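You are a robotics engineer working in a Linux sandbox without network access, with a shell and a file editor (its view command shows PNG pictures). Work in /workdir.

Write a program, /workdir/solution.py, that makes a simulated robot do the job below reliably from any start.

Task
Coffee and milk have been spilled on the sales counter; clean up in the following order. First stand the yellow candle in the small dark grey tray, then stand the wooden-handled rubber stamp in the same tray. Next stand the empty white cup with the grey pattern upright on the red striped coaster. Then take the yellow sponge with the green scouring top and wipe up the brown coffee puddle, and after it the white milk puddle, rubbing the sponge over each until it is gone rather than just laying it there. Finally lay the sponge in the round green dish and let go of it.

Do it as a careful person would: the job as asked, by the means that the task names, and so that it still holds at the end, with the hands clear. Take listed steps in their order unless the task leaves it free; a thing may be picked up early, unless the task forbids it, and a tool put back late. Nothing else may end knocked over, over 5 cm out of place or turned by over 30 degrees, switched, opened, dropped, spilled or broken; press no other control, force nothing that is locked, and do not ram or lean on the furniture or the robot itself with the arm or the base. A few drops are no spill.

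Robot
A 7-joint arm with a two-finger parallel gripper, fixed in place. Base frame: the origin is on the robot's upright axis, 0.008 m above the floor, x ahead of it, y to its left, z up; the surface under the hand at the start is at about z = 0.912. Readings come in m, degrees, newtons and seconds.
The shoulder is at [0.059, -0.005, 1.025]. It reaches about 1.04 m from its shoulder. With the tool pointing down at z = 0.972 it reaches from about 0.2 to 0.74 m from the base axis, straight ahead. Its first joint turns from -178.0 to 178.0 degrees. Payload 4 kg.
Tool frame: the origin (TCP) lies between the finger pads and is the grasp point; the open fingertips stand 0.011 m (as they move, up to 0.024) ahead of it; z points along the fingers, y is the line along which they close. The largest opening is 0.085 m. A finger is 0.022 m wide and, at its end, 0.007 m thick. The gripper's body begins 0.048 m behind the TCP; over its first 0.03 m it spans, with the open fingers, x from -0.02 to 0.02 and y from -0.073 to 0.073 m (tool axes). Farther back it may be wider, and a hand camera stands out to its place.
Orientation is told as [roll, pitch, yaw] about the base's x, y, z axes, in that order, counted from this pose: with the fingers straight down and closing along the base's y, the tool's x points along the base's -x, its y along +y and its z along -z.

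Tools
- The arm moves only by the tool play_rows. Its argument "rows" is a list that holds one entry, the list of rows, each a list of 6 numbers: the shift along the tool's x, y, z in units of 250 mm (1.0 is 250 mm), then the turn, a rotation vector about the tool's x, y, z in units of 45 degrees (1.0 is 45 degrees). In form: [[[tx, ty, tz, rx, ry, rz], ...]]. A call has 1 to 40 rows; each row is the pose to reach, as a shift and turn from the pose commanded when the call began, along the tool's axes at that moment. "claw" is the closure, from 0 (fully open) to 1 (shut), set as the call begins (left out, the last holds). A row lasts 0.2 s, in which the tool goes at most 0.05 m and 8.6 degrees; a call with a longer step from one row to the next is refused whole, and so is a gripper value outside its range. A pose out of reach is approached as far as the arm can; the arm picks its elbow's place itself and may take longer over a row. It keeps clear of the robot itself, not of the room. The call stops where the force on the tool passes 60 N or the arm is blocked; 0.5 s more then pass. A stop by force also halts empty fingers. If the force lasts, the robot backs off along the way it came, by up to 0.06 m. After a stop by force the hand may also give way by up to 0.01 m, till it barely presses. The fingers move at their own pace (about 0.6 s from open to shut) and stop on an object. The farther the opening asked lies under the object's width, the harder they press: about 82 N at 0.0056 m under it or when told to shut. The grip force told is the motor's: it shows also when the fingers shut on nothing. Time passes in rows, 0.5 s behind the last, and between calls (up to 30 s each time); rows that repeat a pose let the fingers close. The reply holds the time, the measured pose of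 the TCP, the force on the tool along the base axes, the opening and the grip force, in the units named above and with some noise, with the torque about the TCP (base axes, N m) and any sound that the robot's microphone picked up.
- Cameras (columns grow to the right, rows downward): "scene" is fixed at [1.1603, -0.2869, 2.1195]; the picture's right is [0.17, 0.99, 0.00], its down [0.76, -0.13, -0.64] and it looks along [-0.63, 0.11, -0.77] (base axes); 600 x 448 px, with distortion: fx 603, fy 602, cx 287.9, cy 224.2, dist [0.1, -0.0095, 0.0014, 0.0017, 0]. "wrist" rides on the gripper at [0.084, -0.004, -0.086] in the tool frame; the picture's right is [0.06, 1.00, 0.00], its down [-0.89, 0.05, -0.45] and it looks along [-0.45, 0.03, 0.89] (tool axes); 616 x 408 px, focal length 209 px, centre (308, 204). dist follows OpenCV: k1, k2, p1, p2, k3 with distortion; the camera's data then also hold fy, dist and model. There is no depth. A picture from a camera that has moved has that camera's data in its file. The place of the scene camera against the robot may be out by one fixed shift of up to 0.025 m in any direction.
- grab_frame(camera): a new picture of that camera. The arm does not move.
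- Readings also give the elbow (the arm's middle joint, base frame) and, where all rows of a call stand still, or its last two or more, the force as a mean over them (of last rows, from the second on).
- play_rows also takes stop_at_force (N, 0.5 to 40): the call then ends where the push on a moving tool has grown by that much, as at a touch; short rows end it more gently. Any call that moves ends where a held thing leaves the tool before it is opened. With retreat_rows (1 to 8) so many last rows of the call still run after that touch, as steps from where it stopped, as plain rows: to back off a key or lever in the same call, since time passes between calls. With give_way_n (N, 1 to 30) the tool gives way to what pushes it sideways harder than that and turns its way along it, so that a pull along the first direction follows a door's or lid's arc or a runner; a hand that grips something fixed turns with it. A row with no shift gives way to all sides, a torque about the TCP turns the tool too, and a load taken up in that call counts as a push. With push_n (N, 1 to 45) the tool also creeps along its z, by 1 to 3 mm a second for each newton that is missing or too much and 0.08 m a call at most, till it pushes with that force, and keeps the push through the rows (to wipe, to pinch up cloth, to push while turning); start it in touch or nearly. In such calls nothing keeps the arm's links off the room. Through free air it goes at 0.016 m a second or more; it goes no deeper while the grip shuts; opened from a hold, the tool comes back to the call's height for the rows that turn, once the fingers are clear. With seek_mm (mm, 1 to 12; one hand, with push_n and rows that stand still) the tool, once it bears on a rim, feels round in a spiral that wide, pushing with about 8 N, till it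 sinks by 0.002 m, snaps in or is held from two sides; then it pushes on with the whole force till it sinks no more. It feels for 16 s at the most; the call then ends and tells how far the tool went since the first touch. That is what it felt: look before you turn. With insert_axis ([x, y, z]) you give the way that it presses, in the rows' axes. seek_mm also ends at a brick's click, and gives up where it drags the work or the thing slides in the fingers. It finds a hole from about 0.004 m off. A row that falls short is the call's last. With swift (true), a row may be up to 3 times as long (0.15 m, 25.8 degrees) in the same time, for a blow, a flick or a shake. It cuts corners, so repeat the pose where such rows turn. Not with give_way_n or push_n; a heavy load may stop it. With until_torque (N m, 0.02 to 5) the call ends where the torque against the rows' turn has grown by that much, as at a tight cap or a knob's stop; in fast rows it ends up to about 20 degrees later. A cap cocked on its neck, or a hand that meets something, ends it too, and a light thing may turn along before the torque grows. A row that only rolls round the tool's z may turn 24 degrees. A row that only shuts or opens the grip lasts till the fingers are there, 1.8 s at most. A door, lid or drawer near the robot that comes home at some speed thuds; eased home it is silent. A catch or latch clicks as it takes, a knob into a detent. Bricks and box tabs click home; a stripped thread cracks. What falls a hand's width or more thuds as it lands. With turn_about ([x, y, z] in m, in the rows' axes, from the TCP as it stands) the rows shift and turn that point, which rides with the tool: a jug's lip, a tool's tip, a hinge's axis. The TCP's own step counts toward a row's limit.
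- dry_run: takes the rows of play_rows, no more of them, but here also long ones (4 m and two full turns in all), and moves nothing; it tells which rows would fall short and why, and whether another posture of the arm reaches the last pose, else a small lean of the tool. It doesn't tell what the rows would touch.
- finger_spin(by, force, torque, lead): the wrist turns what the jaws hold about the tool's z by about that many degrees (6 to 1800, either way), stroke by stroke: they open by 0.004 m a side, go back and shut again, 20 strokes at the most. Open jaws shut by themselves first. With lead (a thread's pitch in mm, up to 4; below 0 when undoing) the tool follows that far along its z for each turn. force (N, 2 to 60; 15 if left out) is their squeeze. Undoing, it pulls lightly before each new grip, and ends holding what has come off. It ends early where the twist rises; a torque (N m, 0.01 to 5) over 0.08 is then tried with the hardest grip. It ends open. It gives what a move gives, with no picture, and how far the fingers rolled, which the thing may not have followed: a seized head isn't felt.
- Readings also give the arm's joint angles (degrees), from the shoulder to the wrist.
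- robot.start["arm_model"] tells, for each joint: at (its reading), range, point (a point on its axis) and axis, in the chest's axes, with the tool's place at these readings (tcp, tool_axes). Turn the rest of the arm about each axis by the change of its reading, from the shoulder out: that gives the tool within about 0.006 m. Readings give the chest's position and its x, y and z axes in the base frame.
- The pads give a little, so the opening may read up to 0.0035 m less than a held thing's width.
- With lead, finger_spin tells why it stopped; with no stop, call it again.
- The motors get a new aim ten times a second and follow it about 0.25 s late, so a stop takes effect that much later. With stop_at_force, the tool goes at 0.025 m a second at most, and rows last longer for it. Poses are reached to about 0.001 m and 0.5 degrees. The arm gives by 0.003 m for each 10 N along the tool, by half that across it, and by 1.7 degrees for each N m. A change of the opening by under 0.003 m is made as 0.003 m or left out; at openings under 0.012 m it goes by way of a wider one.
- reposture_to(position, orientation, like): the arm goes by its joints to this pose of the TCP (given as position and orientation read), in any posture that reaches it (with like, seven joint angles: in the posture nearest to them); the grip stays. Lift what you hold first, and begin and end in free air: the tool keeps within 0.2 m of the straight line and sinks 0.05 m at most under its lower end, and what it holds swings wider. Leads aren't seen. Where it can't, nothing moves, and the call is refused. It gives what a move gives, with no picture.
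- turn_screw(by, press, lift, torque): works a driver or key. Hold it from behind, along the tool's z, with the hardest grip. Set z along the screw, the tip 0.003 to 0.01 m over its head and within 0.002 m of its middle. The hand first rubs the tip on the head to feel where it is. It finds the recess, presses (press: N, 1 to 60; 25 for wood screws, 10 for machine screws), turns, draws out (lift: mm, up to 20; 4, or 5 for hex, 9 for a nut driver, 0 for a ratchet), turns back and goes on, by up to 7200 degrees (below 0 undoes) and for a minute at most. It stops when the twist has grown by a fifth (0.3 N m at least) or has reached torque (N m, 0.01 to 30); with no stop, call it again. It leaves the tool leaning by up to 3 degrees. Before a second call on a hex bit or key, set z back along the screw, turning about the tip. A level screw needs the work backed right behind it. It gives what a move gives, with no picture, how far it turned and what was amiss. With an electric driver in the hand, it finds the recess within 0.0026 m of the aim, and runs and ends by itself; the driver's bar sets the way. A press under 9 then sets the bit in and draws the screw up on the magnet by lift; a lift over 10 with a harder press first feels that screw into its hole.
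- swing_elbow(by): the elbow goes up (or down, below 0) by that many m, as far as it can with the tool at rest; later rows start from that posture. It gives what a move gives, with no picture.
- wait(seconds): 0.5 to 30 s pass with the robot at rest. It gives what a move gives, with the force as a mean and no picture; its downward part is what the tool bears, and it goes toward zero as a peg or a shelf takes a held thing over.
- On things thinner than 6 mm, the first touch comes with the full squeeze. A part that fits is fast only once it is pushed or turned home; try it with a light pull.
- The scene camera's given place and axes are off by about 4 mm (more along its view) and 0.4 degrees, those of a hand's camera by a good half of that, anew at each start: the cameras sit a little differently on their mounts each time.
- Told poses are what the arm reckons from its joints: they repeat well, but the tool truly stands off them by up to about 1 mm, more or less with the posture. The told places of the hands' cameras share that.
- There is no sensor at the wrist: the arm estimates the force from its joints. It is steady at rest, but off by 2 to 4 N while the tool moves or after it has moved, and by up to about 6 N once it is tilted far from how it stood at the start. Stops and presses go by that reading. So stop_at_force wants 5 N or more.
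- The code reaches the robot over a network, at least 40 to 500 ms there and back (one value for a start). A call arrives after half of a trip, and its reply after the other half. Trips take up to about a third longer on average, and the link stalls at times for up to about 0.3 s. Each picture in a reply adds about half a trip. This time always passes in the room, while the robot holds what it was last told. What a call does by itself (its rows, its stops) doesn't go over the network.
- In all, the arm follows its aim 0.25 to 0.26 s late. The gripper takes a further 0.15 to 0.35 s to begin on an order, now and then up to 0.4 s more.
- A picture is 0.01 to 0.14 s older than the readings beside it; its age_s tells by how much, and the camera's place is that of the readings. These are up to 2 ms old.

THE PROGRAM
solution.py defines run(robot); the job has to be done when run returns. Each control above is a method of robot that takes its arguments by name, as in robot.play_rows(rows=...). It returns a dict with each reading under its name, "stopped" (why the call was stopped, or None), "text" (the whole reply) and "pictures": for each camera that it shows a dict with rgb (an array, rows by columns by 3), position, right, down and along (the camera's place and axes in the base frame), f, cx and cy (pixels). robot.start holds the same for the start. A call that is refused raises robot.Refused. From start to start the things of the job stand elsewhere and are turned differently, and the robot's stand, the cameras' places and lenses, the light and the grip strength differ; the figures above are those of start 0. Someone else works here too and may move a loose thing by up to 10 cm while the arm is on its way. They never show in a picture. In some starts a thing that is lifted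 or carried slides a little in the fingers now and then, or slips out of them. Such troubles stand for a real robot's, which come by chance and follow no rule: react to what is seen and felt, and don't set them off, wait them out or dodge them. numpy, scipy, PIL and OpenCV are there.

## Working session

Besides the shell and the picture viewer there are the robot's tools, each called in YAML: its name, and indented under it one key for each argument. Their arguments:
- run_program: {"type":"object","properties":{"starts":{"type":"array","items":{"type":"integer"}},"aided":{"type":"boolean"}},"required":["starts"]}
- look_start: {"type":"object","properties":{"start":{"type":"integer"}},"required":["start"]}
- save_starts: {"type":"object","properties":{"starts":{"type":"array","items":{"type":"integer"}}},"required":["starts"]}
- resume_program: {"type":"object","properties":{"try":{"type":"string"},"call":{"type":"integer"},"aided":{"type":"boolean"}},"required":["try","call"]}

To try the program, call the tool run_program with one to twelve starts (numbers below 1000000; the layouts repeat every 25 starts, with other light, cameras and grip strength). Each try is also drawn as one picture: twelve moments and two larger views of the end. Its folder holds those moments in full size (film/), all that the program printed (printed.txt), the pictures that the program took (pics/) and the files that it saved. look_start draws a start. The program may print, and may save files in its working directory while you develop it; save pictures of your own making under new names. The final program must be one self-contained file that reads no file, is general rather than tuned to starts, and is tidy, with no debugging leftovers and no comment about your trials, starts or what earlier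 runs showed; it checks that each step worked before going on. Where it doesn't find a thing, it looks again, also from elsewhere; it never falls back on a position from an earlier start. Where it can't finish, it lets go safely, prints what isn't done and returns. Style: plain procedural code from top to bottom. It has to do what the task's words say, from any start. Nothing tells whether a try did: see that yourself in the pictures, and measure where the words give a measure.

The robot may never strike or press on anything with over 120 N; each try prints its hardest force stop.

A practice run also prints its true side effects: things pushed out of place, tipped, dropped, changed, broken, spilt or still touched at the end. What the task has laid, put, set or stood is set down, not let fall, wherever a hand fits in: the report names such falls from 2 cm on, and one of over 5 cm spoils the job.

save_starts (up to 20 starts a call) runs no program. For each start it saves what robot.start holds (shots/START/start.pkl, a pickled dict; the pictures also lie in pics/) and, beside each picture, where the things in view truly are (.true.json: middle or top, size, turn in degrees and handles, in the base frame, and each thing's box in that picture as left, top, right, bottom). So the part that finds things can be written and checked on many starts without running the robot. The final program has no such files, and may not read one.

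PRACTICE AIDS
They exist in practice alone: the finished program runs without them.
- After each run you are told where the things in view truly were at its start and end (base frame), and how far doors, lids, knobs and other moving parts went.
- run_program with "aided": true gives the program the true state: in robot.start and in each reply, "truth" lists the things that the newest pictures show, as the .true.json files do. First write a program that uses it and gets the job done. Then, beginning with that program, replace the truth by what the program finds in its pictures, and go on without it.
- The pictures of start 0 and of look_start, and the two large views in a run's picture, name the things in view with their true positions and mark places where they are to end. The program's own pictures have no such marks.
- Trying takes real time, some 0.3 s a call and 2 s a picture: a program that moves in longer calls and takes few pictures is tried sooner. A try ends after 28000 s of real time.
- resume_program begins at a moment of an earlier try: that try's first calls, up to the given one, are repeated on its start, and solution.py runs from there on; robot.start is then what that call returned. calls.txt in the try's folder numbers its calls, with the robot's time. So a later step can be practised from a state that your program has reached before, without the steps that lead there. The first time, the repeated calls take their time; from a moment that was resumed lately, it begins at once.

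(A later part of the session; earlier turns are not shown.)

```bash
cd /workdir && sed -n 420,800p dev/main.py
```

```text
        behind, ahead = (np.interp(u + step, stations, np.ravel(width) / 2) for step in (-0.001, 0.001))
        slope = np.arctan2(ahead - behind, 0.002)
        past_end, past_side = np.abs(u) - length / 2, (np.abs(v) - (behind + ahead) / 2) * np.cos(slope)
        distance = np.maximum(past_end, past_side)
        normal = np.radians(yaw) + (np.pi / 2 + np.sign(v) * slope) * (past_side > past_end)
        stretch = np.where(past_side > past_end, 2 + (v > 0), u > 0)
    return np.exp(-0.5 * (distance / (0.7 * cell)) ** 2), normal, (distance < 0) / (distance < 0).sum(), stretch


def spread(image, kernel):
    return cv2.filter2D(image, -1, kernel.astype(np.float32), borderType=cv2.BORDER_CONSTANT)


def match(views, name, foot, middle, span, cell, yaws, scales, all_round):
    """For places round the middle, the best (score, yaw, scale). With all_round, every stretch has to show."""
    xy = grid(middle, span + OUTLINES[name][-1][1] * 0.8, cell)
    layers = [edges_and_colour(views, name, xy, foot + height, cell) for height, _, _ in OUTLINES[name]]
    best = np.zeros((*xy.shape[:2], 3))
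    for yaw, scale in itertools.product(yaws if OUTLINES[name][-1][2] else [0], scales):
        outline, colour = [], []
        for (_, length, width), (edges, fits, seen) in zip(OUTLINES[name], layers):
            line, normal, inside, stretch = template(length * scale, np.multiply(width or 0, scale), yaw, cell)
            for part in [line * (stretch == k) for k in np.unique(stretch)] if all_round else [line]:
                part = part / part.sum()
                shown = spread(edges[..., 0], part * np.cos(2 * normal)) + spread(edges[..., 1], part * np.sin(2 * normal))
                outline.append(np.log(np.clip(shown + 0.2 * (1 - spread(seen, part)), 0.02, 0.6)))
            colour.append(spread(fits, inside) / np.maximum(spread(seen, inside), 0.2))
        if all_round and name == "stamp":
            outline = np.sort(outline, 0)[1:]  # its knob hides a stretch of its base
        score = np.exp(np.mean(outline, 0)) * np.minimum(np.mean(colour, 0) / 0.8, 1)
        better = score > best[..., 0]
        best[better, 0], best[better, 1:] = score[better], (yaw, scale)
    best[np.abs(xy - middle).max(-1) > span] = 0
    return xy, best


def search_cell(name):
    return float(np.interp(OUTLINES[name][-1][1], (0.078, 0.09, 0.2, 0.3), (0.0025, 0.004, 0.004, 0.006)))


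def foot_height(job, name, xy):
    """The height of what a thing at that place stands on."""
    for holder, height in INSIDE_HEIGHT.items():
        if name not in INSIDE_HEIGHT and holder in job["things"] and outside_by(xy, job["things"][holder]) < 0:
            return job["counter"] + height
    return job["counter"]


def uncluttered(job, views, shape):
    """The views without the other things that already stand in a holder."""
    placed = [name for name in GRASPS if name != job["held"] and not shape.endswith(name)
              and any(depth_in(job, name, holder) > 0 for holder in INSIDE_HEIGHT)]
    return [hiding(view, [corners(job, name) for name in placed]) for view in views]


def depth_in(job, name, holder):
    """How far the thing's middle was last seen inside the holder's edge."""
    if name not in job["things"] or holder not in job["things"]:
        return -np.inf
    return -outside_by(job["things"][name]["xy"], job["things"][holder])


def likeliest(things):
    return max(things, key=lambda thing: thing["score"])


def sure(thing):
    return thing["score"] > SURE.get(thing["shape"], 0.24)


def refine(job, views, name, guess):
    views = uncluttered(job, views, name)
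    xy, fits = match(views, name, foot_height(job, name, guess["xy"]), guess["xy"], 0.009, search_cell(name) / 2,
                     guess["yaw"] + np.arange(-6, 7, 1.5), guess["scale"] + np.array([-0.03, 0, 0.03]), True)
    at = np.unravel_index(fits[..., 0].argmax(), xy.shape[:2])
    score, yaw, scale = fits[at]
    return {"shape": name, "xy": xy[at].astype(float), "yaw": yaw, "scale": scale if name == "tray" else 1.0, "score": score}


def find(job, views, name, middle=(0.35, 0.0), span=0.8):
    """The likeliest place of a thing on the counter, with its score."""
    scales = (0.93, 1.0, 1.07) if name == "tray" else (1.0,)
    yaws = range(0, 360 if np.ndim(OUTLINES[name][-1][2]) else 180, 6 if OUTLINES[name][-1][1] > 0.15 else 10)
    views = uncluttered(job, views, name)
    xy, fits = match(views, name, job["counter"], np.array(middle), span, search_cell(name), yaws, scales, False)
    fits[~on_map(job["top"], xy) | (np.linalg.norm(xy - SHOULDER[:2], axis=-1) > FARTHEST)] = 0
    found = [{"shape": name, "xy": np.array(middle), "yaw": 0.0, "scale": 1.0, "score": 0.0}]
    enough = 0.55 * fits[..., 0].max()
    while len(found) <= 10 and fits[..., 0].max() > enough:
        at = np.unravel_index(fits[..., 0].argmax(), xy.shape[:2])
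        found.append(refine(job, views, name, {"xy": xy[at], "yaw": fits[at][1], "scale": fits[at][2]}))
        fits[np.linalg.norm(xy - xy[at], axis=-1) < 0.025] = 0
    return likeliest(found)


def sweep(job):
    """Pictures of the whole counter, from near and far in turn."""
    angles = np.linspace(-75, 75, 11) * (1 if bearing(here(job)) < 0 else -1)
    return [look_from(job, around(angle, 0.33, 1.22, 10) if k % 2 else around(angle, 0.45, 1.25, 27))
            for k, angle in enumerate(angles)]


def wick_shows(job, xy, yaw):
    """Look how clearly a pale wick sticks out of that end of the lying candle."""
    view = look_down_on(job, xy + 0.06 * unit(yaw))
    along, across = np.meshgrid(np.linspace(0.046, 0.052, 7), np.linspace(-0.009, 0.009, 19))
    strip = xy + along[..., None] * unit(yaw) + across[..., None] * unit(yaw + 90)
    blue = from_above(view, strip, job["counter"] + 0.028, view["log"])[1][..., 2].mean(1)
    return (blue[4:-4] - np.maximum(blue[:-8], blue[8:])).max()


def find_fallen(job, views, name, xy):
    """Look for a thing on its side, and then again from straight above. Its yaw points to its top."""
    shapes = [shape for shape in OUTLINES if shape.endswith(" " + name)]
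    found = likeliest(find(job, views, shape, xy, 0.14) for shape in shapes)
    if found["score"] > 0.13:
        views = [look_down_on(job, found["xy"])]
        found = likeliest(find(job, views, shape, found["xy"], 0.025) for shape in shapes)
    if name == "candle" and sure(found):
        found["yaw"] = max(found["yaw"] + np.array([0, 180]), key=lambda yaw: wick_shows(job, found["xy"], yaw))
    return found


def locate(job, name):
    """Look for a thing where it was last seen, then from either side, then over the whole counter."""
    xy, may_fall = job["things"][name]["xy"], name in LYING_GRASPS
    for again in (False,) if job["held"] else (False, True):
        if again:
            views = sweep(job)
            guess = find(job, views, name)
            if may_fall and not sure(guess):
                guess = likeliest([guess, find(job, views, "lying " + name, xy, 0.35)])
            xy = guess["xy"] if guess["score"] > 0.12 else xy
        views = []
        for side in (0, 0.07, -0.07):
            views.append(look_past_load(job, xy) if job["held"] else look_at(job, xy, side))
            found = find(job, views[-2:], name, xy, 0.14 + abs(side))
            if side < 0 and may_fall and not sure(found):
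                found = find_fallen(job, views, name, xy)
            if sure(found) and (side or np.linalg.norm(found["xy"] - xy) < 0.015):
                job["things"][name] = found
                return found
    raise Trouble(f"the {name} was not found")


def counter_height(views):
    """The height at which the grain of the wood coincides in all views."""
    xy = grid((0.4, 0), 0.7, 0.004)
    images = [(view["log"][..., 1].copy(), coloured(view, "wood")) for view in views]

    def agreement(z):
        total = squares = count = 0
        for view, pair in zip(views, images):
            seen, log, wood = from_above(view, xy, z, *pair)
            use = cv2.erode(seen, np.ones((7, 7))) * (cv2.blur(wood, (9, 9)) > 0.4)
            grain = np.tanh((log - cv2.GaussianBlur(log, (0, 0), 2)) / 0.02) * use
            total, squares, count = total + grain, squares + grain ** 2, count + use
        return (total ** 2 - squares).sum() / (squares * (count - 1)).sum()

    z = max(np.arange(0.86, 0.98, 0.004), key=agreement)
    return float(max(z + np.linspace(-0.003, 0.003, 7), key=agreement))


def height_bound(job, views):
    """How high things on the map can be at most: a line of sight that ends on bare wood passes over them."""
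    heights = np.arange(0, 0.165, 0.01)
    free = np.zeros((len(heights), *MAP.shape[:2]), bool)
    for view in views:
        wood = cv2.morphologyEx(coloured(view, "wood") * view["seen"], cv2.MORPH_OPEN, np.ones((5, 5)))
        for k, height in enumerate(heights):
            free[k] |= from_above(view, MAP, job["counter"] + height, wood)[1] > 0.9
    clear = free[:-3] & free[1:-2] & free[2:-1] & free[3:]
    clear[-1] = True
    return heights[clear.argmax(0)].astype(np.float32)


def colour_share(job, views, name, xy):
    """For places on the counter, the share of the views that show that colour there."""
    layers = np.array([from_above(view, xy, job["counter"], coloured(view, name) * view["seen"]) for view in views])
    return layers[:, 1].sum(0) / (layers[:, 0].sum(0) + 0.01)


def open_counter(job):
    """The part of the counter's top that neither the register nor a thing of the job takes up."""
    free = cv2.erode(job["top"].astype(np.uint8), disc(0.02)) > 0
    for name, thing in job["things"].items():
        free &= outside_by(MAP, thing) > 0.008
    return free


def find_puddle(job, views, name):
    """As a layer of the map, the patch of that colour most like a puddle: broad, on bare wood, near the register."""
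    wet = ((colour_share(job, views, name, MAP) > 0.45) & open_counter(job)).astype(np.uint8)
    wet = cv2.morphologyEx(cv2.morphologyEx(wet, cv2.MORPH_CLOSE, disc(0.005)), cv2.MORPH_OPEN, disc(0.01))
    wood = colour_share(job, views, "wood", MAP) > 0.3
    best, most = np.zeros_like(wet), 0.45
    for contour in cv2.findContours(wet, cv2.RETR_EXTERNAL, cv2.CHAIN_APPROX_SIMPLE)[0]:
        patch = cv2.fillConvexPoly(np.zeros_like(wet), cv2.convexHull(contour), 1)
        points, rim = MAP[patch > 0], cv2.dilate(patch, disc(0.025)) > cv2.dilate(patch, disc(0.005))
        breadth = min(cv2.distanceTransform(patch, cv2.DIST_L2, 3).max() * MAP_CELL / 0.028, 1)
        nearness = np.interp(np.linalg.norm(points.mean(0) - job["register"]), (0.35, 0.7), (1, 0.3))
        score = wood[rim].mean() * wet[patch > 0].mean() * breadth ** 2 * nearness
        if score > most and np.ptp(points, axis=0).max() < 0.15:
            best, most = patch, score
    return best


def residue(job, views, name):
    """The points in and near a puddle's place that still show its colour, from wherever they are seen."""
    xy = grid(MAP[job["puddles"][name] > 0].mean(0), 0.09, 0.002)
    near = on_map(cv2.dilate(job["puddles"][name], disc(0.012)) * open_counter(job), xy)
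    wet = (colour_share(job, views, name, xy) > 0.85) * near
    return xy[cv2.morphologyEx(wet, cv2.MORPH_OPEN, np.ones((2, 2))) > 0]


def misfit(job, view, holder):
    """The area on which the view shows bare wood inside the holder's last outline, or its colour outside."""
    place = job["things"][holder]
    xy = grid(place["xy"], 0.16, 0.002)
    seen, wood, own = from_above(uncluttered(job, [view], holder)[0], xy, job["counter"] + OUTLINES[holder][0][0],
                                 coloured(view, "wood"), coloured(view, holder))
    distance = outside_by(xy, place)
    beside = (distance > 0.011) & (distance < 0.023) & on_map(open_counter(job) & (job["fixtures"] == 0), xy)
    wrong = cv2.morphologyEx(seen * np.where(distance < -0.005, wood * (1 - own), own * (1 - wood) * beside), cv2.MORPH_OPEN, np.ones((4, 4)))
    return wrong.sum() * 0.002 ** 2


def survey(job, views):
    """Map the counter: its height, the fixtures, the things and the puddles."""
    job["gains"] = white_balance(views)
    views = [toned(job, view) for view in views]
    job["counter"] = counter_height(views)
    keypad = find(job, views, "keypad")
    if keypad["score"] < 0.12:
        raise Trouble("the cash register was not found")
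    job["register"] = keypad["xy"]
    inward = min((wrap(keypad["yaw"] + turn) for turn in (-90, 90)), key=lambda a: abs(a - bearing(keypad["xy"])))
    depth, across = ((MAP - keypad["xy"]) @ unit(inward + turn) for turn in (0, 90))
    wood = colour_share(job, views, "wood", MAP) > 0.7
    edge = np.percentile(depth[wood & (np.abs(across) < 0.5) & (depth > -0.45)], 1)
    fixtures = np.zeros(depth.shape, np.float32)
    for front, back, half_width, height in REGISTER:
        fixtures[(depth > front) & (depth < back) & (np.abs(across) < half_width)] = height
    job["top"] = (depth > edge - 0.01) & (fixtures == 0)
    for name in (*INSIDE_HEIGHT, *GRASPS):
        job["things"][name] = find(job, views, name)
    unexplained = open_counter(job) & (depth > edge + 0.02)
    for name in ("coffee", "milk"):
        job["puddles"][name] = find_puddle(job, views, name)
        unexplained &= cv2.dilate(job["puddles"][name], disc(0.02)) == 0
    others = cv2.morphologyEx(height_bound(job, views) * unexplained, cv2.MORPH_OPEN, disc(0.01))
    job["fixtures"] = np.maximum(fixtures, np.where(others > 0, np.maximum(others, 0.05), 0)).astype(np.float32)


# Planning

def obstacles(job, *but):
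    """The heights on the counter without the named things, for each of several margins by which they are widened."""
    heights = job["fixtures"].copy()
    for name, puddle in job["puddles"].items():
        heights = np.maximum(heights, puddle * np.float32(0 if name in but else 0.003))
    for name, thing in job["things"].items():
        if name not in but and thing["score"] > 0:
            top = foot_height(job, name, thing["xy"]) - job["counter"] + TOPS[thing["shape"]]
            heights = np.maximum(heights, np.float32(top) * (outside_by(MAP, thing) < 0.002))
    return {margin: cv2.dilate(heights, disc(margin)) for margin in (0.005, 0.01, 0.02, 0.035)}


def clear_heights(job, poses, margin=0.01):
    """For each pose, the lowest height at which the hand and what it holds stay clear of what is under them."""
    poses, layer = np.array(poses), obstacles(job, job["held"])[margin]
    axes, need = tool_axes(poses), -np.inf
    for point in [*hand_points(job["reading"]["grip_width"]), *(job["grasp"]["corners"] if job["held"] else [])]:
        offset = axes @ point
        need = np.maximum(need, on_map(layer, poses[:, :3] + offset) - offset[:, 2])
    return job["counter"] + need + CLEARANCE + (SLIDE if job["held"] and job["grasp"]["in doubt"] else 0)


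def well_inside(job, poses):
    """For each pose, whether a thing that slipped there would stay on the counter."""
    return on_map(cv2.erode((job["top"] | (job["fixtures"] > 0)).astype(np.uint8), disc(0.06)), poses)


def crowding(job, heights, points):
    """A cost for points (in the last two axes) that come near obstacles; from about 10 on they may touch."""
    cost = 0
    for (margin, layer), weight in zip(heights.items(), (3000, 500, 80, 15)):
        under = on_map(layer, points)
        depth = np.where(under > 0, under + margin + job["counter"] - points[..., 2], 0).max(-1)
        cost = cost + weight * (np.clip(depth, 0, 0.01) + 0.1 * np.maximum(depth, 0))
    return cost


def pose_cost(job, heights, points, pose):
    spare = min(spare_reach(pose), spare_reach(raised(pose, 0.07)))
    if spare < 0:
        return 1000 - 1000 * spare
    cramped = crowding(job, heights, pose[:3] + points @ tool_axes(pose).T)
    cramped += (3 + cramped) * sum(np.all(np.abs(pose - failed) < (0.01, 0.01, 0.01, 25, 5, 3)) for failed in job["failed"])
    return cramped + 15 * max(0.08 - spare, 0) + (abs(pose[3] - bearing(pose)) / 150) ** 2 + (pose[5] / 5) ** 2


def hand_pose(job, name, xy, heading, lean, roll=0):
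    """The hand's pose at a thing that stands at xy. A rolled hand also keeps a little to the side it leans to."""
    return np.array([*xy - 0.0004 * roll * unit(heading + 90), foot_height(job, name, xy) + GRASPS[name][0], heading, lean, roll])


def spots(job, name, holder):
    """Where the thing may be set down, the best place first: in the tray a free end, else the middle."""
    place = job["things"][holder]
    if holder != "tray":
        return [place["xy"]]
    reach = place["scale"] * OUTLINES["tray"][0][1] / 2 - (0.048 if name == "candle" else 0.053)
    ends = [place["xy"] + side * reach * unit(place["yaw"]) for side in (-1, 1)]
    other = "stamp" if name == "candle" else "candle"
    ends.sort(key=lambda end: -np.linalg.norm(end - job["things"][other]["xy"]))
    return ends[:1] if depth_in(job, other, "tray") > 0 else ends


def cheapest(choices):
    return min(choices, key=lambda choice: choice[0])


def roomy_places(job, heights):
    """A few places within easy reach where the counter is bare the farthest round, the best first."""
    room = cv2.distanceTransform((job["top"] & (heights[0.005] == 0)).astype(np.uint8), cv2.DIST_L2, 3)
    room *= np.abs(np.linalg.norm(MAP - SHOULDER[:2], axis=-1) - 0.49) < 0.16
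    room *= np.linalg.norm(MAP - job["register"], axis=-1) < 0.55
    places = []
    for _ in range(6):
        places.append(MAP.reshape(-1, 2)[room.argmax()].astype(float))
        room *= np.linalg.norm(MAP - places[-1], axis=-1) > 0.05
    return places


def plan_way(job, start, goal):
    """Poses from start to goal that go round what is high, turn where there is room and keep over the counter."""
    places = grid((start + goal) / 2, np.abs(goal - start)[:2].max() / 2 + 0.1, 0.0125)
    turns = np.linspace(start[2:], goal[2:], 2 + int(np.abs(goal - start)[3:].max() / 15))
    index = np.indices((len(turns), *places.shape[:2])).reshape(3, -1).T
    poses = np.hstack([places[index[:, 1], index[:, 2]], turns[index[:, 0]]])
    toll = 1 + 5.0 * (well_inside(job, poses) == 0)
    for margin, scale in ((0.005, 0.02), (0.02, 0.05)):
        poses[:, 2] = clear_heights(job, poses, margin)
        toll += ((poses[:, 2] - poses[:, 2].min()) / scale) ** 2 + 10000 * (spare_reach(poses) < 0)
    a, b = cKDTree(index).query_pairs(1.8, output_type="ndarray").T
    costs = (toll[a] + toll[b]) * np.linalg.norm(index[a] - index[b], axis=1)
    first, last = (np.linalg.norm((poses - end) * (1, 1, 0, 1, 1, 1), axis=1).argmin() for end in (start, goal))
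    onward = dijkstra(coo_matrix((costs, (a, b)), (len(poses),) * 2), False, last, return_predecessors=True)[1]
    nodes = [first]
    while nodes[-1] != last:
        nodes.append(onward[nodes[-1]])
    way = np.array([start, *poses[nodes[1:-1]], goal])
    return np.array(through([start, *(way[:-2] + way[1:-1] + way[2:]) / 3, goal], 0.09))


def plan_release(job, name, places, lean, heights):
    """The cheapest (cost, pose) at which to stand a thing on one of the places, with the hand leaning so."""
    points = hand_points(GRASPS[name][1])
    poses = [(rank, hand_pose(job, name, xy, bearing(xy) + turn, lean)) for rank, xy in enumerate(places) for turn in TURNS]
    return cheapest((2 * rank + pose_cost(job, heights, points, pose), pose) for rank, pose in poses)


def plan_grasp(job, name, holder):
    """The grasp that leaves the most room and reach, both here and where the thing is to go."""
    thing, points = job["things"][name], hand_points(GRASPS[name][1])
    at_holder = obstacles(job, name, holder)
    heights = at_holder if depth_in(job, name, holder) > -0.02 else obstacles(job, name)
    headings, leans, rolls = bearing(thing["xy"]) + np.arange(-150, 151, 10), (0, 10, 20, 30, 40), (0,)
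    if name == "sponge":
        headings, leans, rolls = thing["yaw"] + np.arange(-360, 361, 180), (0, 10, 20, 30), range(-10, 11, 5)
    choices = []
    for lean in leans:
        later = plan_release(job, name, spots(job, name, holder), lean, at_holder)[0]
        later += (lean / (10 if name == "sponge" else 40)) ** 2
        poses = [hand_pose(job, name, thing["xy"], heading, lean, roll) for heading in headings for roll in rolls]
        choices += [(later + pose_cost(job, heights, points, pose), pose) for pose in poses]
    return dict(zip(("cost", "pose"), cheapest(choices)))


def lying_grasps(job, name, xy, yaw, heights):
```

```bash
cd /workdir && sed -n 800,1200p dev/main.py; cat dev/shim.py
```

```text
def lying_grasps(job, name, xy, yaw, heights):
    """Each (cost, pose, lean at which it would be upright) for taking a thing that lies at xy, its top towards yaw."""
    points = hand_points(GRASPS[name][1])
    height = OUTLINES["lying " + name][0][0]
    middle = np.array([*xy + LYING_GRASPS[name] * unit(yaw), foot_height(job, name, xy) + height])
    grasps = []
    for about, lean in itertools.product((0, 180), range(-30, 61, 10)):
        pose = np.array([*middle, bearing(xy) + wrap(yaw + about - bearing(xy)), lean, 0])
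        pose[:3] -= max(0.004, (0.029 - height) / np.cos(np.radians(min(lean, 30)))) * tool_axes(pose)[:, 2]
        grasps.append((pose_cost(job, heights, points, pose) + (lean / 40) ** 2, pose, lean + 90 - about))
    return grasps


def plan_righting(job, name):
    """A grasp of a lying thing and the pose at which to let go again: upright, or else lying more handily."""
    thing, heights = job["things"][name], obstacles(job, name)
    places = sorted(roomy_places(job, heights)[:4], key=lambda xy: np.linalg.norm(xy - thing["xy"]))
    upright = {lean: plan_release(job, name, places, lean, heights) for lean in (-40, -30, 60, 70)}
    grasps = lying_grasps(job, name, thing["xy"], thing["yaw"], heights)
    choices = [(cost + upright[lean][0], pose, raised(upright[lean][1], -0.004)) for cost, pose, lean in grasps if lean in upright]
    for (rank, xy), yaw in itertools.product(enumerate(places), range(0, 360, 20)):
        there = lying_grasps(job, name, xy, yaw, heights)
        later = 8 + 2 * rank + 2 * min(cost + upright[lean][0] for cost, _, lean in there if lean in upright)
        choices += [(later + first[0] + second[0], first[1], second[1]) for first, second in zip(grasps, there)]
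    return dict(zip(("cost", "pose", "then"), cheapest(choices)))


# Picking up and setting down

def slide_sponge(job):
    """Hook the shut fingers behind the sponge and draw it to where there is more room to take it."""
    sponge, heights = job["things"]["sponge"], obstacles(job, "sponge")
    body = np.vstack([hand_points(GRASPS["sponge"][1]), SPONGE_SOLE]) @ tool_axes([0, 0, 0, sponge["yaw"], 0, 0]).T
    body = body[body[:, 2] < 0.06] + [*sponge["xy"], job["counter"] + 0.026]
    shifts = [(way, np.append(0.035 * unit(way + off), 0)) for way in sponge["yaw"] + np.array([-90, 90]) for off in (0, -20, 20)]
    _, way, shift = cheapest((crowding(job, heights, body + shift), way, shift) for way, shift in shifts)
    tips = np.array([*sponge["xy"] - 0.039 * unit(way), job["counter"] + 0.017])
    poses = [np.array([*tips, bearing(tips) + wrap(way + side * 90 - bearing(tips)), 0, side * 35]) for side in (-1, 1)]
    pose = min(poses, key=lambda pose: abs(pose[3] - bearing(pose)))
    pose[:3] -= TIPS * tool_axes(pose)[:, 2]
    set_opening(job, 0)
    travel(job, raised(pose, 0.07))
    play(job, steps_to(here(job), pose, 0.02), stop_at_force=10)
    play(job, steps_to(here(job), here(job) + [*shift, 0, 0, 0], 0.02), stop_at_force=15)
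    move(job, raised(here(job), 0.07), speed=0.06)
    set_opening(job, GRASPS["sponge"][1])


def look_about(job, name, holder):
    """See again where the holder stands, and the other things near it or near the thing that is to go there."""
    ends = np.array([job["things"][name]["xy"], locate(job, holder)["xy"]])
    for other, thing in list(job["things"].items()):
        if other not in (name, holder) and np.linalg.norm(ends - thing["xy"], axis=1).min() < 0.2:
            with contextlib.suppress(Trouble):
                locate(job, other)


def approach(job, name, holder):
    """Bring the open hand over a thing, and make sure from close by that it is still there."""
    before = np.inf
    for attempt in range(7):
        thing = locate(job, name)
        job["grasp"] = grasp = plan_grasp(job, name, holder) if thing["shape"] == name else plan_righting(job, name)
        if grasp["cost"] >= 1000:
            raise Trouble(f"the {name} or the {holder} is out of reach")
        if name == "sponge" and grasp["cost"] > 7 and attempt < 3:
            slide_sponge(job)
            continue
        set_opening(job, GRASPS[name][1])
        travel(job, raised(grasp["pose"], 0.07))
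        if "then" in grasp:
            return
        close = refine(job, [snap(job)], name, thing)
        if close["score"] > 0.2 and np.linalg.norm(close["xy"] - thing["xy"]) < 0.008:
            grasp["pose"][:2] += 0.7 * (close["xy"] - thing["xy"])
            return
        if np.linalg.norm(thing["xy"] - before) < 0.005:
            return
        before = thing["xy"]
    raise Trouble(f"the {name} does not stay where it was seen")


def pick_up(job, name, holder):
    _, opening, _, asked = GRASPS[name]
    approach(job, name, holder)
    pose = job["grasp"]["pose"]
    job["failed"].append(pose)
    if play(job, steps_to(here(job), pose, 0.02), stop_at_force=9):
        move(job, raised(here(job), 0.05))
        raise Trouble(f"the hand met something on its way down to the {name}")
    set_opening(job, asked)
    if not holds(job, name):
        set_opening(job, opening)
        move(job, raised(here(job), 0.06))
        raise Trouble(f"the fingers missed the {name}")
    job["failed"].pop()
    job["grasp"]["corners"] = (corners(job, name) - pose[:3]) @ tool_axes([*pose[:5], 0])
    job["grasp"]["in doubt"] = False
    job["held"] = name


def carry(job, goal):
    """Bring the held thing over the goal pose, never higher than it has to be."""
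    way = plan_way(job, here(job), goal)
    need = cv2.dilate(clear_heights(job, way, 0.005), np.ones((5, 1))).ravel()
    way[:, 2] = np.clip(need, np.linspace(0, goal[2] + CLEARANCE, len(way)), job["counter"] + 0.24)
    move(job, *map(within_reach, way), speed=0.09)


def let_go(job):
    name, job["held"] = job["held"], None
    job["things"][name]["xy"] = here(job)[:2]
    set_opening(job, GRASPS[name][1])
    move(job, raised(here(job), 0.065), speed=0.06)


def lower_and_let_go(job, pose):
    if here(job)[2] > pose[2] + 0.04:
        move(job, raised(pose, 0.03), speed=0.06)
    if not touch_down(job, here(job)[2] - pose[2] + 0.022):
        raise Trouble(f"nothing bore the {job['held']}")
    let_go(job)


def set_down(job, name, holder):
    """Carry the held thing over its holder, see that the holder is still there, and set the thing down."""
    for _ in range(3):
        heights, before = obstacles(job, name, holder), job["things"][holder]["xy"]
        cost, pose = plan_release(job, name, spots(job, name, holder), job["grasp"]["pose"][4], heights)
        if cost >= 1000:
            raise Trouble(f"the {holder} is out of reach with this grasp")
        carry(job, pose)
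        if misfit(job, snap(job), holder) > 0.0002:
            job["grasp"]["in doubt"] = True  # a load that hangs too low may have pushed the holder
            if np.linalg.norm(locate(job, holder)["xy"] - before) > (0.02 if holder == "dish" else 0.01):
                continue
            carry(job, pose)
        lower_and_let_go(job, pose)
        return
    raise Trouble(f"the {holder} does not stay where it was seen")


def is_in(job, name, holder):
    """Look whether the thing stands well inside the holder."""
    upright = locate(job, name)["shape"] == name
    locate(job, holder)
    return upright and depth_in(job, name, holder) > (0.06 if holder == "dish" else 0.037)


def pick_up_upright(job, name, holder):
    """Take hold of a thing; if it has fallen over, stand it up on the counter first."""
    for _ in range(4):
        pick_up(job, name, holder)
        if "then" not in job["grasp"]:
            return
        carry(job, job["grasp"]["then"])
        lower_and_let_go(job, job["grasp"]["then"])
    raise Trouble(f"the {name} would not stand up")


def put(job, name, holder):
    """Bring a thing into its holder."""
    if job["held"] != name:
        look_about(job, name, holder)
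        pick_up_upright(job, name, holder)
    set_down(job, name, holder)
    if not is_in(job, name, holder):
        raise Trouble(f"the {name} does not stand well inside the {holder}")


def confirm(job, name, holder):
    """See that a thing is still in its holder, and put it back if not."""
    if not is_in(job, name, holder):
        put(job, name, holder)


# Wiping

def plan_strokes(job, name, points):
    """Pairs of poses between which to rub, so that the sponge passes over the points and the hand meets nothing."""
    heights, middle = obstacles(job, "sponge", name), points.mean(0)
    body = np.vstack([hand_points(GRASPS["sponge"][3]), SPONGE_SOLE])
    places = np.insert(grid(middle, 0.08, MAP_CELL).reshape(-1, 2), 2, job["counter"] + 0.026, axis=1)
    aims = np.vstack([points + 0.008 * unit(angle) for angle in range(0, 360, 90)])
    lean, choices = job["grasp"]["pose"][4], []
    for heading in bearing(middle) + TURNS:
        costs = crowding(job, heights, places[:, None] + body @ tool_axes([0, 0, 0, heading, lean, 0]).T)
        free, axes = places[costs < 8], np.array([unit(heading), unit(heading + 90)]).T
        if len(free):
            gaps = np.linalg.norm((aims[:, None] - free[:, :2]) @ axes / (0.042, 0.024), axis=-1)
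            cost = gaps.min(1).max() + gaps.min(1).mean() + abs(heading - here(job)[3]) / 2000
            choices.append((cost, heading, axes, free[gaps.argmin(1)]))
    if not choices:
        raise Trouble(f"there is no room to wipe up the {name}")
    _, heading, axes, stops = min(choices, key=lambda choice: choice[0])
    along, across = (stops[:, :2] @ axes).T
    strokes = []
    for line in np.linspace(along.min() + 0.006, along.max() - 0.006, 2 + int(np.ptp(along) / 0.025)):
        ends = [(np.maximum(np.abs(along - line), 0.006) * 10 + side * across).argmin() for side in (-1, 1)]
        strokes.append([np.array([*stops[end], heading, lean, 0]) for end in ends])
    return strokes


def rub(job, strokes):
    """Press the sponge on the counter and rub to and fro along each stroke, from the first to the last and back."""
    first = raised(strokes[0][0], 0.006)
    carry(job, first)
    move(job, raised(first, 0.016), speed=0.06)
    if not touch_down(job, 0.034):
        raise Trouble("the sponge did not meet the counter")
    for ends in strokes + strokes[::-1]:
        move(job, *[raised(end, here(job)[2] - end[2]) for end in ends + ends[:1]], speed=0.06, push_n=8)
    move(job, raised(here(job), 0.04), speed=0.06)


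def locate_puddle(job, name):
    """Outline a puddle from close by; if it isn't known or isn't there, search the whole counter for it."""
    for again in (False, True):
        if again:
            job["puddles"][name] = find_puddle(job, sweep(job), name)
        if job["puddles"][name].any():
            found = find_puddle(job, look_round(job, MAP[job["puddles"][name] > 0].mean(0)), name)
            if found.any() or again:
                job["puddles"][name] |= found
                return
    raise Trouble(f"the {name} puddle was not found")


def wipe(job, name):
    """Rub a puddle away with the sponge, looking after each round for what is left."""
    if job["held"] != "sponge":
        look_about(job, "sponge", "dish")
        pick_up(job, "sponge", "dish")
    points = MAP[job["puddles"][name] > 0]
    middle = points.mean(0)
    for _ in range(3):
        rub(job, plan_strokes(job, name, points))
        views = [look_past_load(job, middle)]
        if len(residue(job, views, name)):
            views.append(look_past_load(job, middle))
        points = residue(job, views, name)
        if len(points) < 5:
            break
    if len(points) > 40:
        raise Trouble(f"some {name} is left")
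    del job["puddles"][name]


# The job

def free_hand(job):
    """Set down what is held, where it was taken from if the arm gets there; then open the fingers and rise."""
    if job["held"]:
        job["grasp"]["in doubt"] = True
        with contextlib.suppress(Trouble):
            carry(job, job["grasp"]["pose"])
    if job["held"]:
        touch_down(job, here(job)[2] - job["counter"])
        let_go(job)
    set_opening(job, max(job["reading"]["grip_width"], 0.034))
    pose = here(job)
    move(job, within_reach(raised(pose, max(job["counter"] + 0.15 - pose[2], 0))), speed=0.08)


def persist(job, step, *what):
    """Attempt a step several times. Returns whether it worked."""
    for _ in range(5):
        try:
            step(job, *what)
            return True
        except (Trouble, job["robot"].Refused) as trouble:
            print(f"Trouble: {trouble}.")
        try:
            free_hand(job)
        except (Trouble, job["robot"].Refused) as trouble:
            print(f"Trouble while freeing the hand: {trouble}.")
    return False


def feel_counter(job):
    """Measure the counter's height by touching it with the fingertips where there is most room."""
    heights, points = obstacles(job), hand_points(0.03)
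    xy = roomy_places(job, heights)[0]
    poses = [np.array([*xy, job["counter"] + TIPS, bearing(xy) + turn, 0, 0]) for turn in TURNS]
    pose = min(poses, key=lambda pose: pose_cost(job, heights, points, pose))
    set_opening(job, 0.03)
    travel(job, raised(pose, 0.1))
    touched = not play(job, steps_to(here(job), raised(pose, 0.01), 0.025), stop_at_force=9) and touch_down(job, 0.024)
    height = here(job)[2] - TIPS
    move(job, raised(pose, 0.1))
    if not touched:
        raise Trouble("the counter was not felt where it was seen")
    job["counter"] = height


def prepare(job):
    start = here(job)
    move(job, within_reach(raised(start, max(1.2 - start[2], 0))), claw=0.0)
    straighten(job, around(bearing(start), 0.4, 1.25, 25))
    survey(job, sweep(job))
    feel_counter(job)


def withdraw(job):
    travel(job, around(bearing(here(job)), 0.35, job["counter"] + 0.26, 10))


def run(robot):
    job = {"robot": robot, "reading": robot.start, "held": None, "things": {}, "puddles": {}, "failed": [], "counter": 0.93,
           "gains": 1, "wood": (26, 0.66, 0.8), "top": np.ones(MAP.shape[:2], bool), "fixtures": np.zeros(MAP.shape[:2], np.float32)}
    steps = [("look the counter over", prepare),
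             ("stand the candle in the tray", put, "candle", "tray"),
             ("stand the stamp in the tray", put, "stamp", "tray"),
             ("stand the cup on the coaster", put, "cup", "coaster"),
             ("find the coffee", locate_puddle, "coffee"),
             ("find the milk", locate_puddle, "milk"),
             ("wipe up the coffee", wipe, "coffee"),
             ("wipe up the milk", wipe, "milk"),
             ("lay the sponge in the dish", put, "sponge", "dish"),
             ("check the cup again", confirm, "cup", "coaster"),
             ("check the candle again", confirm, "candle", "tray"),
             ("check the stamp again", confirm, "stamp", "tray")]
    while steps and persist(job, *steps[0][1:]):
        print(f"Done: {steps.pop(0)[0]}.")
    persist(job, withdraw)
    for step in steps:
        print(f"Not done: {step[0]}.")


# ---- development shim (not part of the final program)
import pickle as _pk, traceback as _tb
_TR = []
def _f(x):
    if isinstance(x, dict):
        return 'job' if 'robot' in x else 'view' if 'tone' in x else '{' + ' '.join(f'{k}={_f(v)}' for k, v in x.items()) + '}'
    if isinstance(x, np.ndarray): return str(np.round(x.astype(float), 3).tolist()) if x.size <= 8 else f'arr{x.shape}'
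    if isinstance(x, (list, tuple)): return '(' + ','.join(map(_f, x)) + ')' if len(x) <= 4 else f'list{len(x)}'
    if isinstance(x, (float, np.floating)): return f'{x:.3f}'
    return str(x)
def _trace(name):
    fn = globals()[name]
    def g(*a, **k):
        _trace.depth += 1
        try: r = fn(*a, **k)
        finally: _trace.depth -= 1
        if _trace.depth == 0: _TR.append(f"   {name} {' '.join(x for x in a if isinstance(x, str))} -> {_f(r)}")
        return r
    globals()[name] = g
_trace.depth = 0
for _n in 'find refine plan_grasp plan_release counter_height find_puddle plan_strokes residue plan_righting wick_shows misfit'.split():
    if _n in globals(): _trace(_n)
class _Rec:
    def __init__(s, robot): s.r = robot; s.start = robot.start; s.Refused = robot.Refused; s.log = [('start', {}, robot.start)]
    def __getattr__(s, n):
        def call(**k):
            try: r = getattr(s.r, n)(**k)
            except s.Refused as e:
                s.log.append((n, k, str(e))); _TR.append(f'{len(s.log)-1} {n} REFUSED {e}'); raise
            s.log.append((n, k, r))
            o = {a: b for a, b in k.items() if a not in ('rows', 'position', 'orientation', 'like')}
            _TR.append(f"{len(s.log)-1} {n[:4]} {_f(o)}" + ('' if 'position' not in r else f" t{r['time_s']} {_f(np.array(r['position']))} {[round(x) for x in r['orientation']]} F{r['contact_force']} w{r['grip_width']} g{r['grip_force']} {(r['stopped'] or '')[:70]} {[v for a, v in r.items() if 'sound' in a or 'hear' in a] or ''}").replace(', ', ','))
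            return r
        return call
_run = run
_print = print
def print(*a):
    _TR.append('PRINT ' + ' '.join(map(str, a))); _print(*a)
def run(robot):
    rec = _Rec(robot)
    try: _run(rec)
    finally:
        _pk.dump(rec.log, open('rec.pkl', 'wb')); open('trace.txt', 'w').write('\n'.join(_TR) + '\n')
```

run_program:
  starts: [36,38,47,192,139,174,160,165,140,150,145,177]

```text
start 36: the program ran to its end; ended at 447 s after 183 calls; force stops 0; side effects: none; picture: runs/025_start36/film.png
truly, at the start (base frame, m): beeswax candle middle [0.289, -0.42, 0.962], turned 36.0 degrees; jewellery tray middle [0.415, -0.512, 0.925], turned -86.0 degrees; rubber stamp middle [0.412, -0.332, 0.956], turned 28.0 degrees; white dye cup middle [0.532, 0.166, 0.955], turned 169.0 degrees; felted coaster middle [0.432, 0.48, 0.92], turned -88.0 degrees; sponge middle [0.36, 0.113, 0.933]; glazed dish middle [0.431, 0.291, 0.932], turned -178.0 degrees; cash register cash key middle [0.55, -0.173, 1.041], slid to -0.0 (shut 0.0, open 0.006); cash register open key middle [0.558, -0.108, 1.041], slid to -0.0 (shut 0.0, open 0.006); cash register card key middle [0.6, -0.179, 1.041], slid to -0.0 (shut 0.0, open 0.006); cash register void key middle [0.608, -0.114, 1.041], slid to -0.0 (shut 0.0, open 0.006); cash register three key middle [0.591, -0.042, 1.041], slid to -0.0 (shut 0.0, open 0.006); cash register zero key middle [0.558, 0.003, 1.041], slid to -0.0 (shut 0.0, open 0.006); cash register add key middle [0.658, -0.121, 1.041], slid to -0.0 (shut 0.0, open 0.006); cash register six key middle [0.628, -0.046, 1.041], slid to -0.0 (shut 0.0, open 0.006); cash register two key middle [0.596, -0.002, 1.041], slid to -0.0 (shut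 0.0, open 0.006)
truly, at the end (base frame, m): beeswax candle middle [0.416, -0.563, 0.967], turned 55.0 degrees; jewellery tray middle [0.415, -0.512, 0.925], turned -86.0 degrees; rubber stamp middle [0.411, -0.468, 0.961], turned 3.0 degrees; white dye cup middle [0.43, 0.48, 0.961], turned 137.0 degrees; felted coaster middle [0.432, 0.48, 0.92], turned -88.0 degrees; sponge middle [0.431, 0.291, 0.937]; glazed dish middle [0.431, 0.291, 0.932], turned -178.0 degrees; cash register cash key middle [0.55, -0.173, 1.041], slid to -0.0 (shut 0.0, open 0.006); cash register open key middle [0.558, -0.108, 1.041], slid to -0.0 (shut 0.0, open 0.006); cash register card key middle [0.6, -0.179, 1.041], slid to -0.0 (shut 0.0, open 0.006); cash register void key middle [0.608, -0.114, 1.041], slid to -0.0 (shut 0.0, open 0.006); cash register three key middle [0.591, -0.042, 1.041], slid to -0.0 (shut 0.0, open 0.006); cash register zero key middle [0.558, 0.003, 1.041], slid to -0.0 (shut 0.0, open 0.006)
truly, parts that move: cash register cash key slides from 0 (shut) to 6 (open) mm: -0 at the start, -0 to -0 on the way, -0 at the end; cash register open key slides from 0 (shut) to 6 (open) mm: -0 at the start, -0 to -0 on the way, -0 at the end; cash register card key slides from 0 (shut) to 6 (open) mm: -0 at the start, -0 to -0 on the way, -0 at the end; cash register void key slides from 0 (shut) to 6 (open) mm: -0 at the start, -0 to -0 on the way, -0 at the end; cash register three key slides from 0 (shut) to 6 (open) mm: -0 at the start, -0 to -0 on the way, -0 at the end; cash register zero key slides from 0 (shut) to 6 (open) mm: -0 at the start, -0 to -0 on the way, -0 at the end; cash register add key slides from 0 (shut) to 6 (open) mm: -0 at the start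, -0 to -0 on the way, -0 at the end; cash register six key slides from 0 (shut) to 6 (open) mm: -0 at the start, -0 to -0 on the way, -0 at the end
Done: look the counter over.
Done: stand the candle in the tray.
Done: stand the stamp in the tray.
Done: stand the cup on the coaster.
Done: find the coffee.
Done: find the milk.
Done: wipe up the coffee.
Done: wipe up the milk.
Done: lay the sponge in the dish.
Done: check the cup again.
Done: check the candle again.
Done: check the stamp again.

start 38: the program ran to its end; ended at 524 s after 192 calls; force stops 0; side effects: none; picture: runs/025_start38/film.png
truly, at the start (base frame, m): beeswax candle middle [0.374, -0.258, 0.955], turned -58.0 degrees; jewellery tray middle [0.492, -0.495, 0.919], turned -96.0 degrees; rubber stamp middle [0.378, -0.418, 0.949], turned 120.0 degrees; white dye cup middle [0.584, 0.172, 0.948], turned 159.0 degrees; felted coaster middle [0.509, 0.483, 0.913], turned 180.0 degrees; sponge middle [0.429, 0.11, 0.926]; glazed dish middle [0.476, 0.306, 0.925], turned 173.0 degrees; cash register zero key middle [0.613, 0.014, 1.034], slid to -0.0 (shut 0.0, open 0.006); cash register open key middle [0.615, -0.097, 1.034], slid to -0.0 (shut 0.0, open 0.006); cash register three key middle [0.646, -0.029, 1.034], slid to -0.0 (shut 0.0, open 0.006); cash register two key middle [0.651, 0.01, 1.034], slid to -0.0 (shut 0.0, open 0.006); cash register cash key middle [0.608, -0.161, 1.034], slid to -0.0 (shut 0.0, open 0.006); cash register one key middle [0.655, 0.05, 1.034], slid to -0.0 (shut 0.0, open 0.006); cash register void key middle [0.665, -0.102, 1.034], slid to -0.0 (shut 0.0, open 0.006); cash register six key middle [0.684, -0.033, 1.034], slid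 to -0.0 (shut 0.0, open 0.006); cash register five key middle [0.688, 0.006, 1.034], slid to -0.0 (shut 0.0, open 0.006)
truly, at the end (base frame, m): beeswax candle middle [0.48, -0.558, 0.961], turned -42.0 degrees; jewellery tray middle [0.492, -0.495, 0.919], turned -96.0 degrees; rubber stamp middle [0.494, -0.445, 0.955], turned 102.0 degrees; white dye cup middle [0.509, 0.476, 0.954], turned 160.0 degrees; felted coaster middle [0.509, 0.483, 0.913], turned 180.0 degrees; sponge middle [0.479, 0.305, 0.93]; glazed dish middle [0.476, 0.306, 0.925], turned 173.0 degrees; cash register cash key middle [0.608, -0.161, 1.034], slid to -0.0 (shut 0.0, open 0.006); cash register open key middle [0.615, -0.097, 1.034], slid to -0.0 (shut 0.0, open 0.006); cash register card key middle [0.658, -0.166, 1.034], slid to -0.0 (shut 0.0, open 0.006); cash register void key middle [0.665, -0.102, 1.034], slid to -0.0 (shut 0.0, open 0.006)
truly, parts that move: cash register zero key slides from 0 (shut) to 6 (open) mm: -0 at the start, -0 to -0 on the way, -0 at the end; cash register open key slides from 0 (shut) to 6 (open) mm: -0 at the start, -0 to -0 on the way, -0 at the end; cash register three key slides from 0 (shut) to 6 (open) mm: -0 at the start, -0 to -0 on the way, -0 at the end; cash register two key slides from 0 (shut) to 6 (open) mm: -0 at the start, -0 to -0 on the way, -0 at the end; cash register cash key slides from 0 (shut) to 6 (open) mm: -0 at the start, -0 to -0 on the way, -0 at the end; cash register one key slides from 0 (shut) to 6 (open) mm: -0 at the start, -0 to -0 on the way, -0 at the end; cash register void key slides from 0 (shut) to 6 (open) mm: -0 at the start, -0 to -0 on the way, -0 at the end; cash register six key slides from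 0 (shut) to 6 (open) mm: -0 at the start, -0 to -0 on the way, -0 at the end
Done: look the counter over.
Done: stand the candle in the tray.
Done: stand the stamp in the tray.
Done: stand the cup on the coaster.
Done: find the coffee.
Done: find the milk.
Done: wipe up the coffee.
Done: wipe up the milk.
Done: lay the sponge in the dish.
Done: check the cup again.
Done: check the candle again.
Done: check the stamp again.

start 47: the program ran to its end; ended at 491 s after 188 calls; force stops 0; side effects: none; picture: runs/025_start47/film.png
truly, at the start (base frame, m): beeswax candle middle [0.188, -0.405, 0.959], turned 163.0 degrees; jewellery tray middle [0.045, -0.583, 0.922], turned 141.0 degrees; rubber stamp middle [0.266, -0.515, 0.953], turned -171.0 degrees; white dye cup middle [0.615, -0.122, 0.952], turned 144.0 degrees; felted coaster middle [0.685, 0.188, 0.917], turned 141.0 degrees; sponge middle [0.426, -0.074, 0.93]; glazed dish middle [0.611, 0.042, 0.929], turned 121.0 degrees; cash register cash key middle [0.43, -0.411, 1.038], slid to -0.0 (shut 0.0, open 0.006); cash register open key middle [0.472, -0.362, 1.038], slid to -0.0 (shut 0.0, open 0.006); cash register card key middle [0.467, -0.444, 1.038], slid to -0.0 (shut 0.0, open 0.006); cash register void key middle [0.51, -0.395, 1.038], slid to -0.0 (shut 0.0, open 0.006); cash register zero key middle [0.534, -0.27, 1.038], slid to -0.0 (shut 0.0, open 0.006); cash register three key middle [0.536, -0.325, 1.038], slid to -0.0 (shut 0.0, open 0.006); cash register two key middle [0.562, -0.295, 1.038], slid to -0.0 (shut 0.0, open 0.006); cash register six key middle [0.565, -0.35, 1.038], slid to -0.0 (shut 0.0, open 0.006); cash register add key middle [0.548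, -0.428, 1.038], slid to -0.0 (shut 0.0, open 0.006)
truly, at the end (base frame, m): beeswax candle middle [0.0, -0.546, 0.964], turned 139.0 degrees; jewellery tray middle [0.045, -0.583, 0.922], turned 141.0 degrees; rubber stamp middle [0.08, -0.612, 0.958], turned -161.0 degrees; white dye cup middle [0.685, 0.186, 0.958], turned -91.0 degrees; felted coaster middle [0.685, 0.188, 0.917], turned 141.0 degrees; sponge middle [0.612, 0.04, 0.934]; glazed dish middle [0.611, 0.042, 0.929], turned 121.0 degrees; cash register cash key middle [0.43, -0.411, 1.038], slid to -0.0 (shut 0.0, open 0.006); cash register open key middle [0.472, -0.362, 1.038], slid to -0.0 (shut 0.0, open 0.006); cash register card key middle [0.467, -0.444, 1.038], slid to -0.0 (shut 0.0, open 0.006)
truly, parts that move: cash register cash key slides from 0 (shut) to 6 (open) mm: -0 at the start, -0 to -0 on the way, -0 at the end; cash register open key slides from 0 (shut) to 6 (open) mm: -0 at the start, -0 to -0 on the way, -0 at the end; cash register card key slides from 0 (shut) to 6 (open) mm: -0 at the start, -0 to -0 on the way, -0 at the end; cash register void key slides from 0 (shut) to 6 (open) mm: -0 at the start, -0 to -0 on the way, -0 at the end; cash register zero key slides from 0 (shut) to 6 (open) mm: -0 at the start, -0 to -0 on the way, -0 at the end; cash register three key slides from 0 (shut) to 6 (open) mm: -0 at the start, -0 to -0 on the way, -0 at the end; cash register two key slides from 0 (shut) to 6 (open) mm: -0 at the start, -0 to -0 on the way, -0 at the end; cash register six key slides from 0 (shut) to 6 (open) mm: -0 at the start, -0 to -0 on the way, -0 at the end
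Done: look the counter over.
Done: stand the candle in the tray.
Done: stand the stamp in the tray.
Done: stand the cup on the coaster.
Done: find the coffee.
Done: find the milk.
Done: wipe up the coffee.
Done: wipe up the milk.
Done: lay the sponge in the dish.
Done: check the cup again.
Done: check the candle again.
Done: check the stamp again.

start 192: the program ran to its end; ended at 427 s after 185 calls; force stops 0; side effects: none; picture: runs/025_start192/film.png
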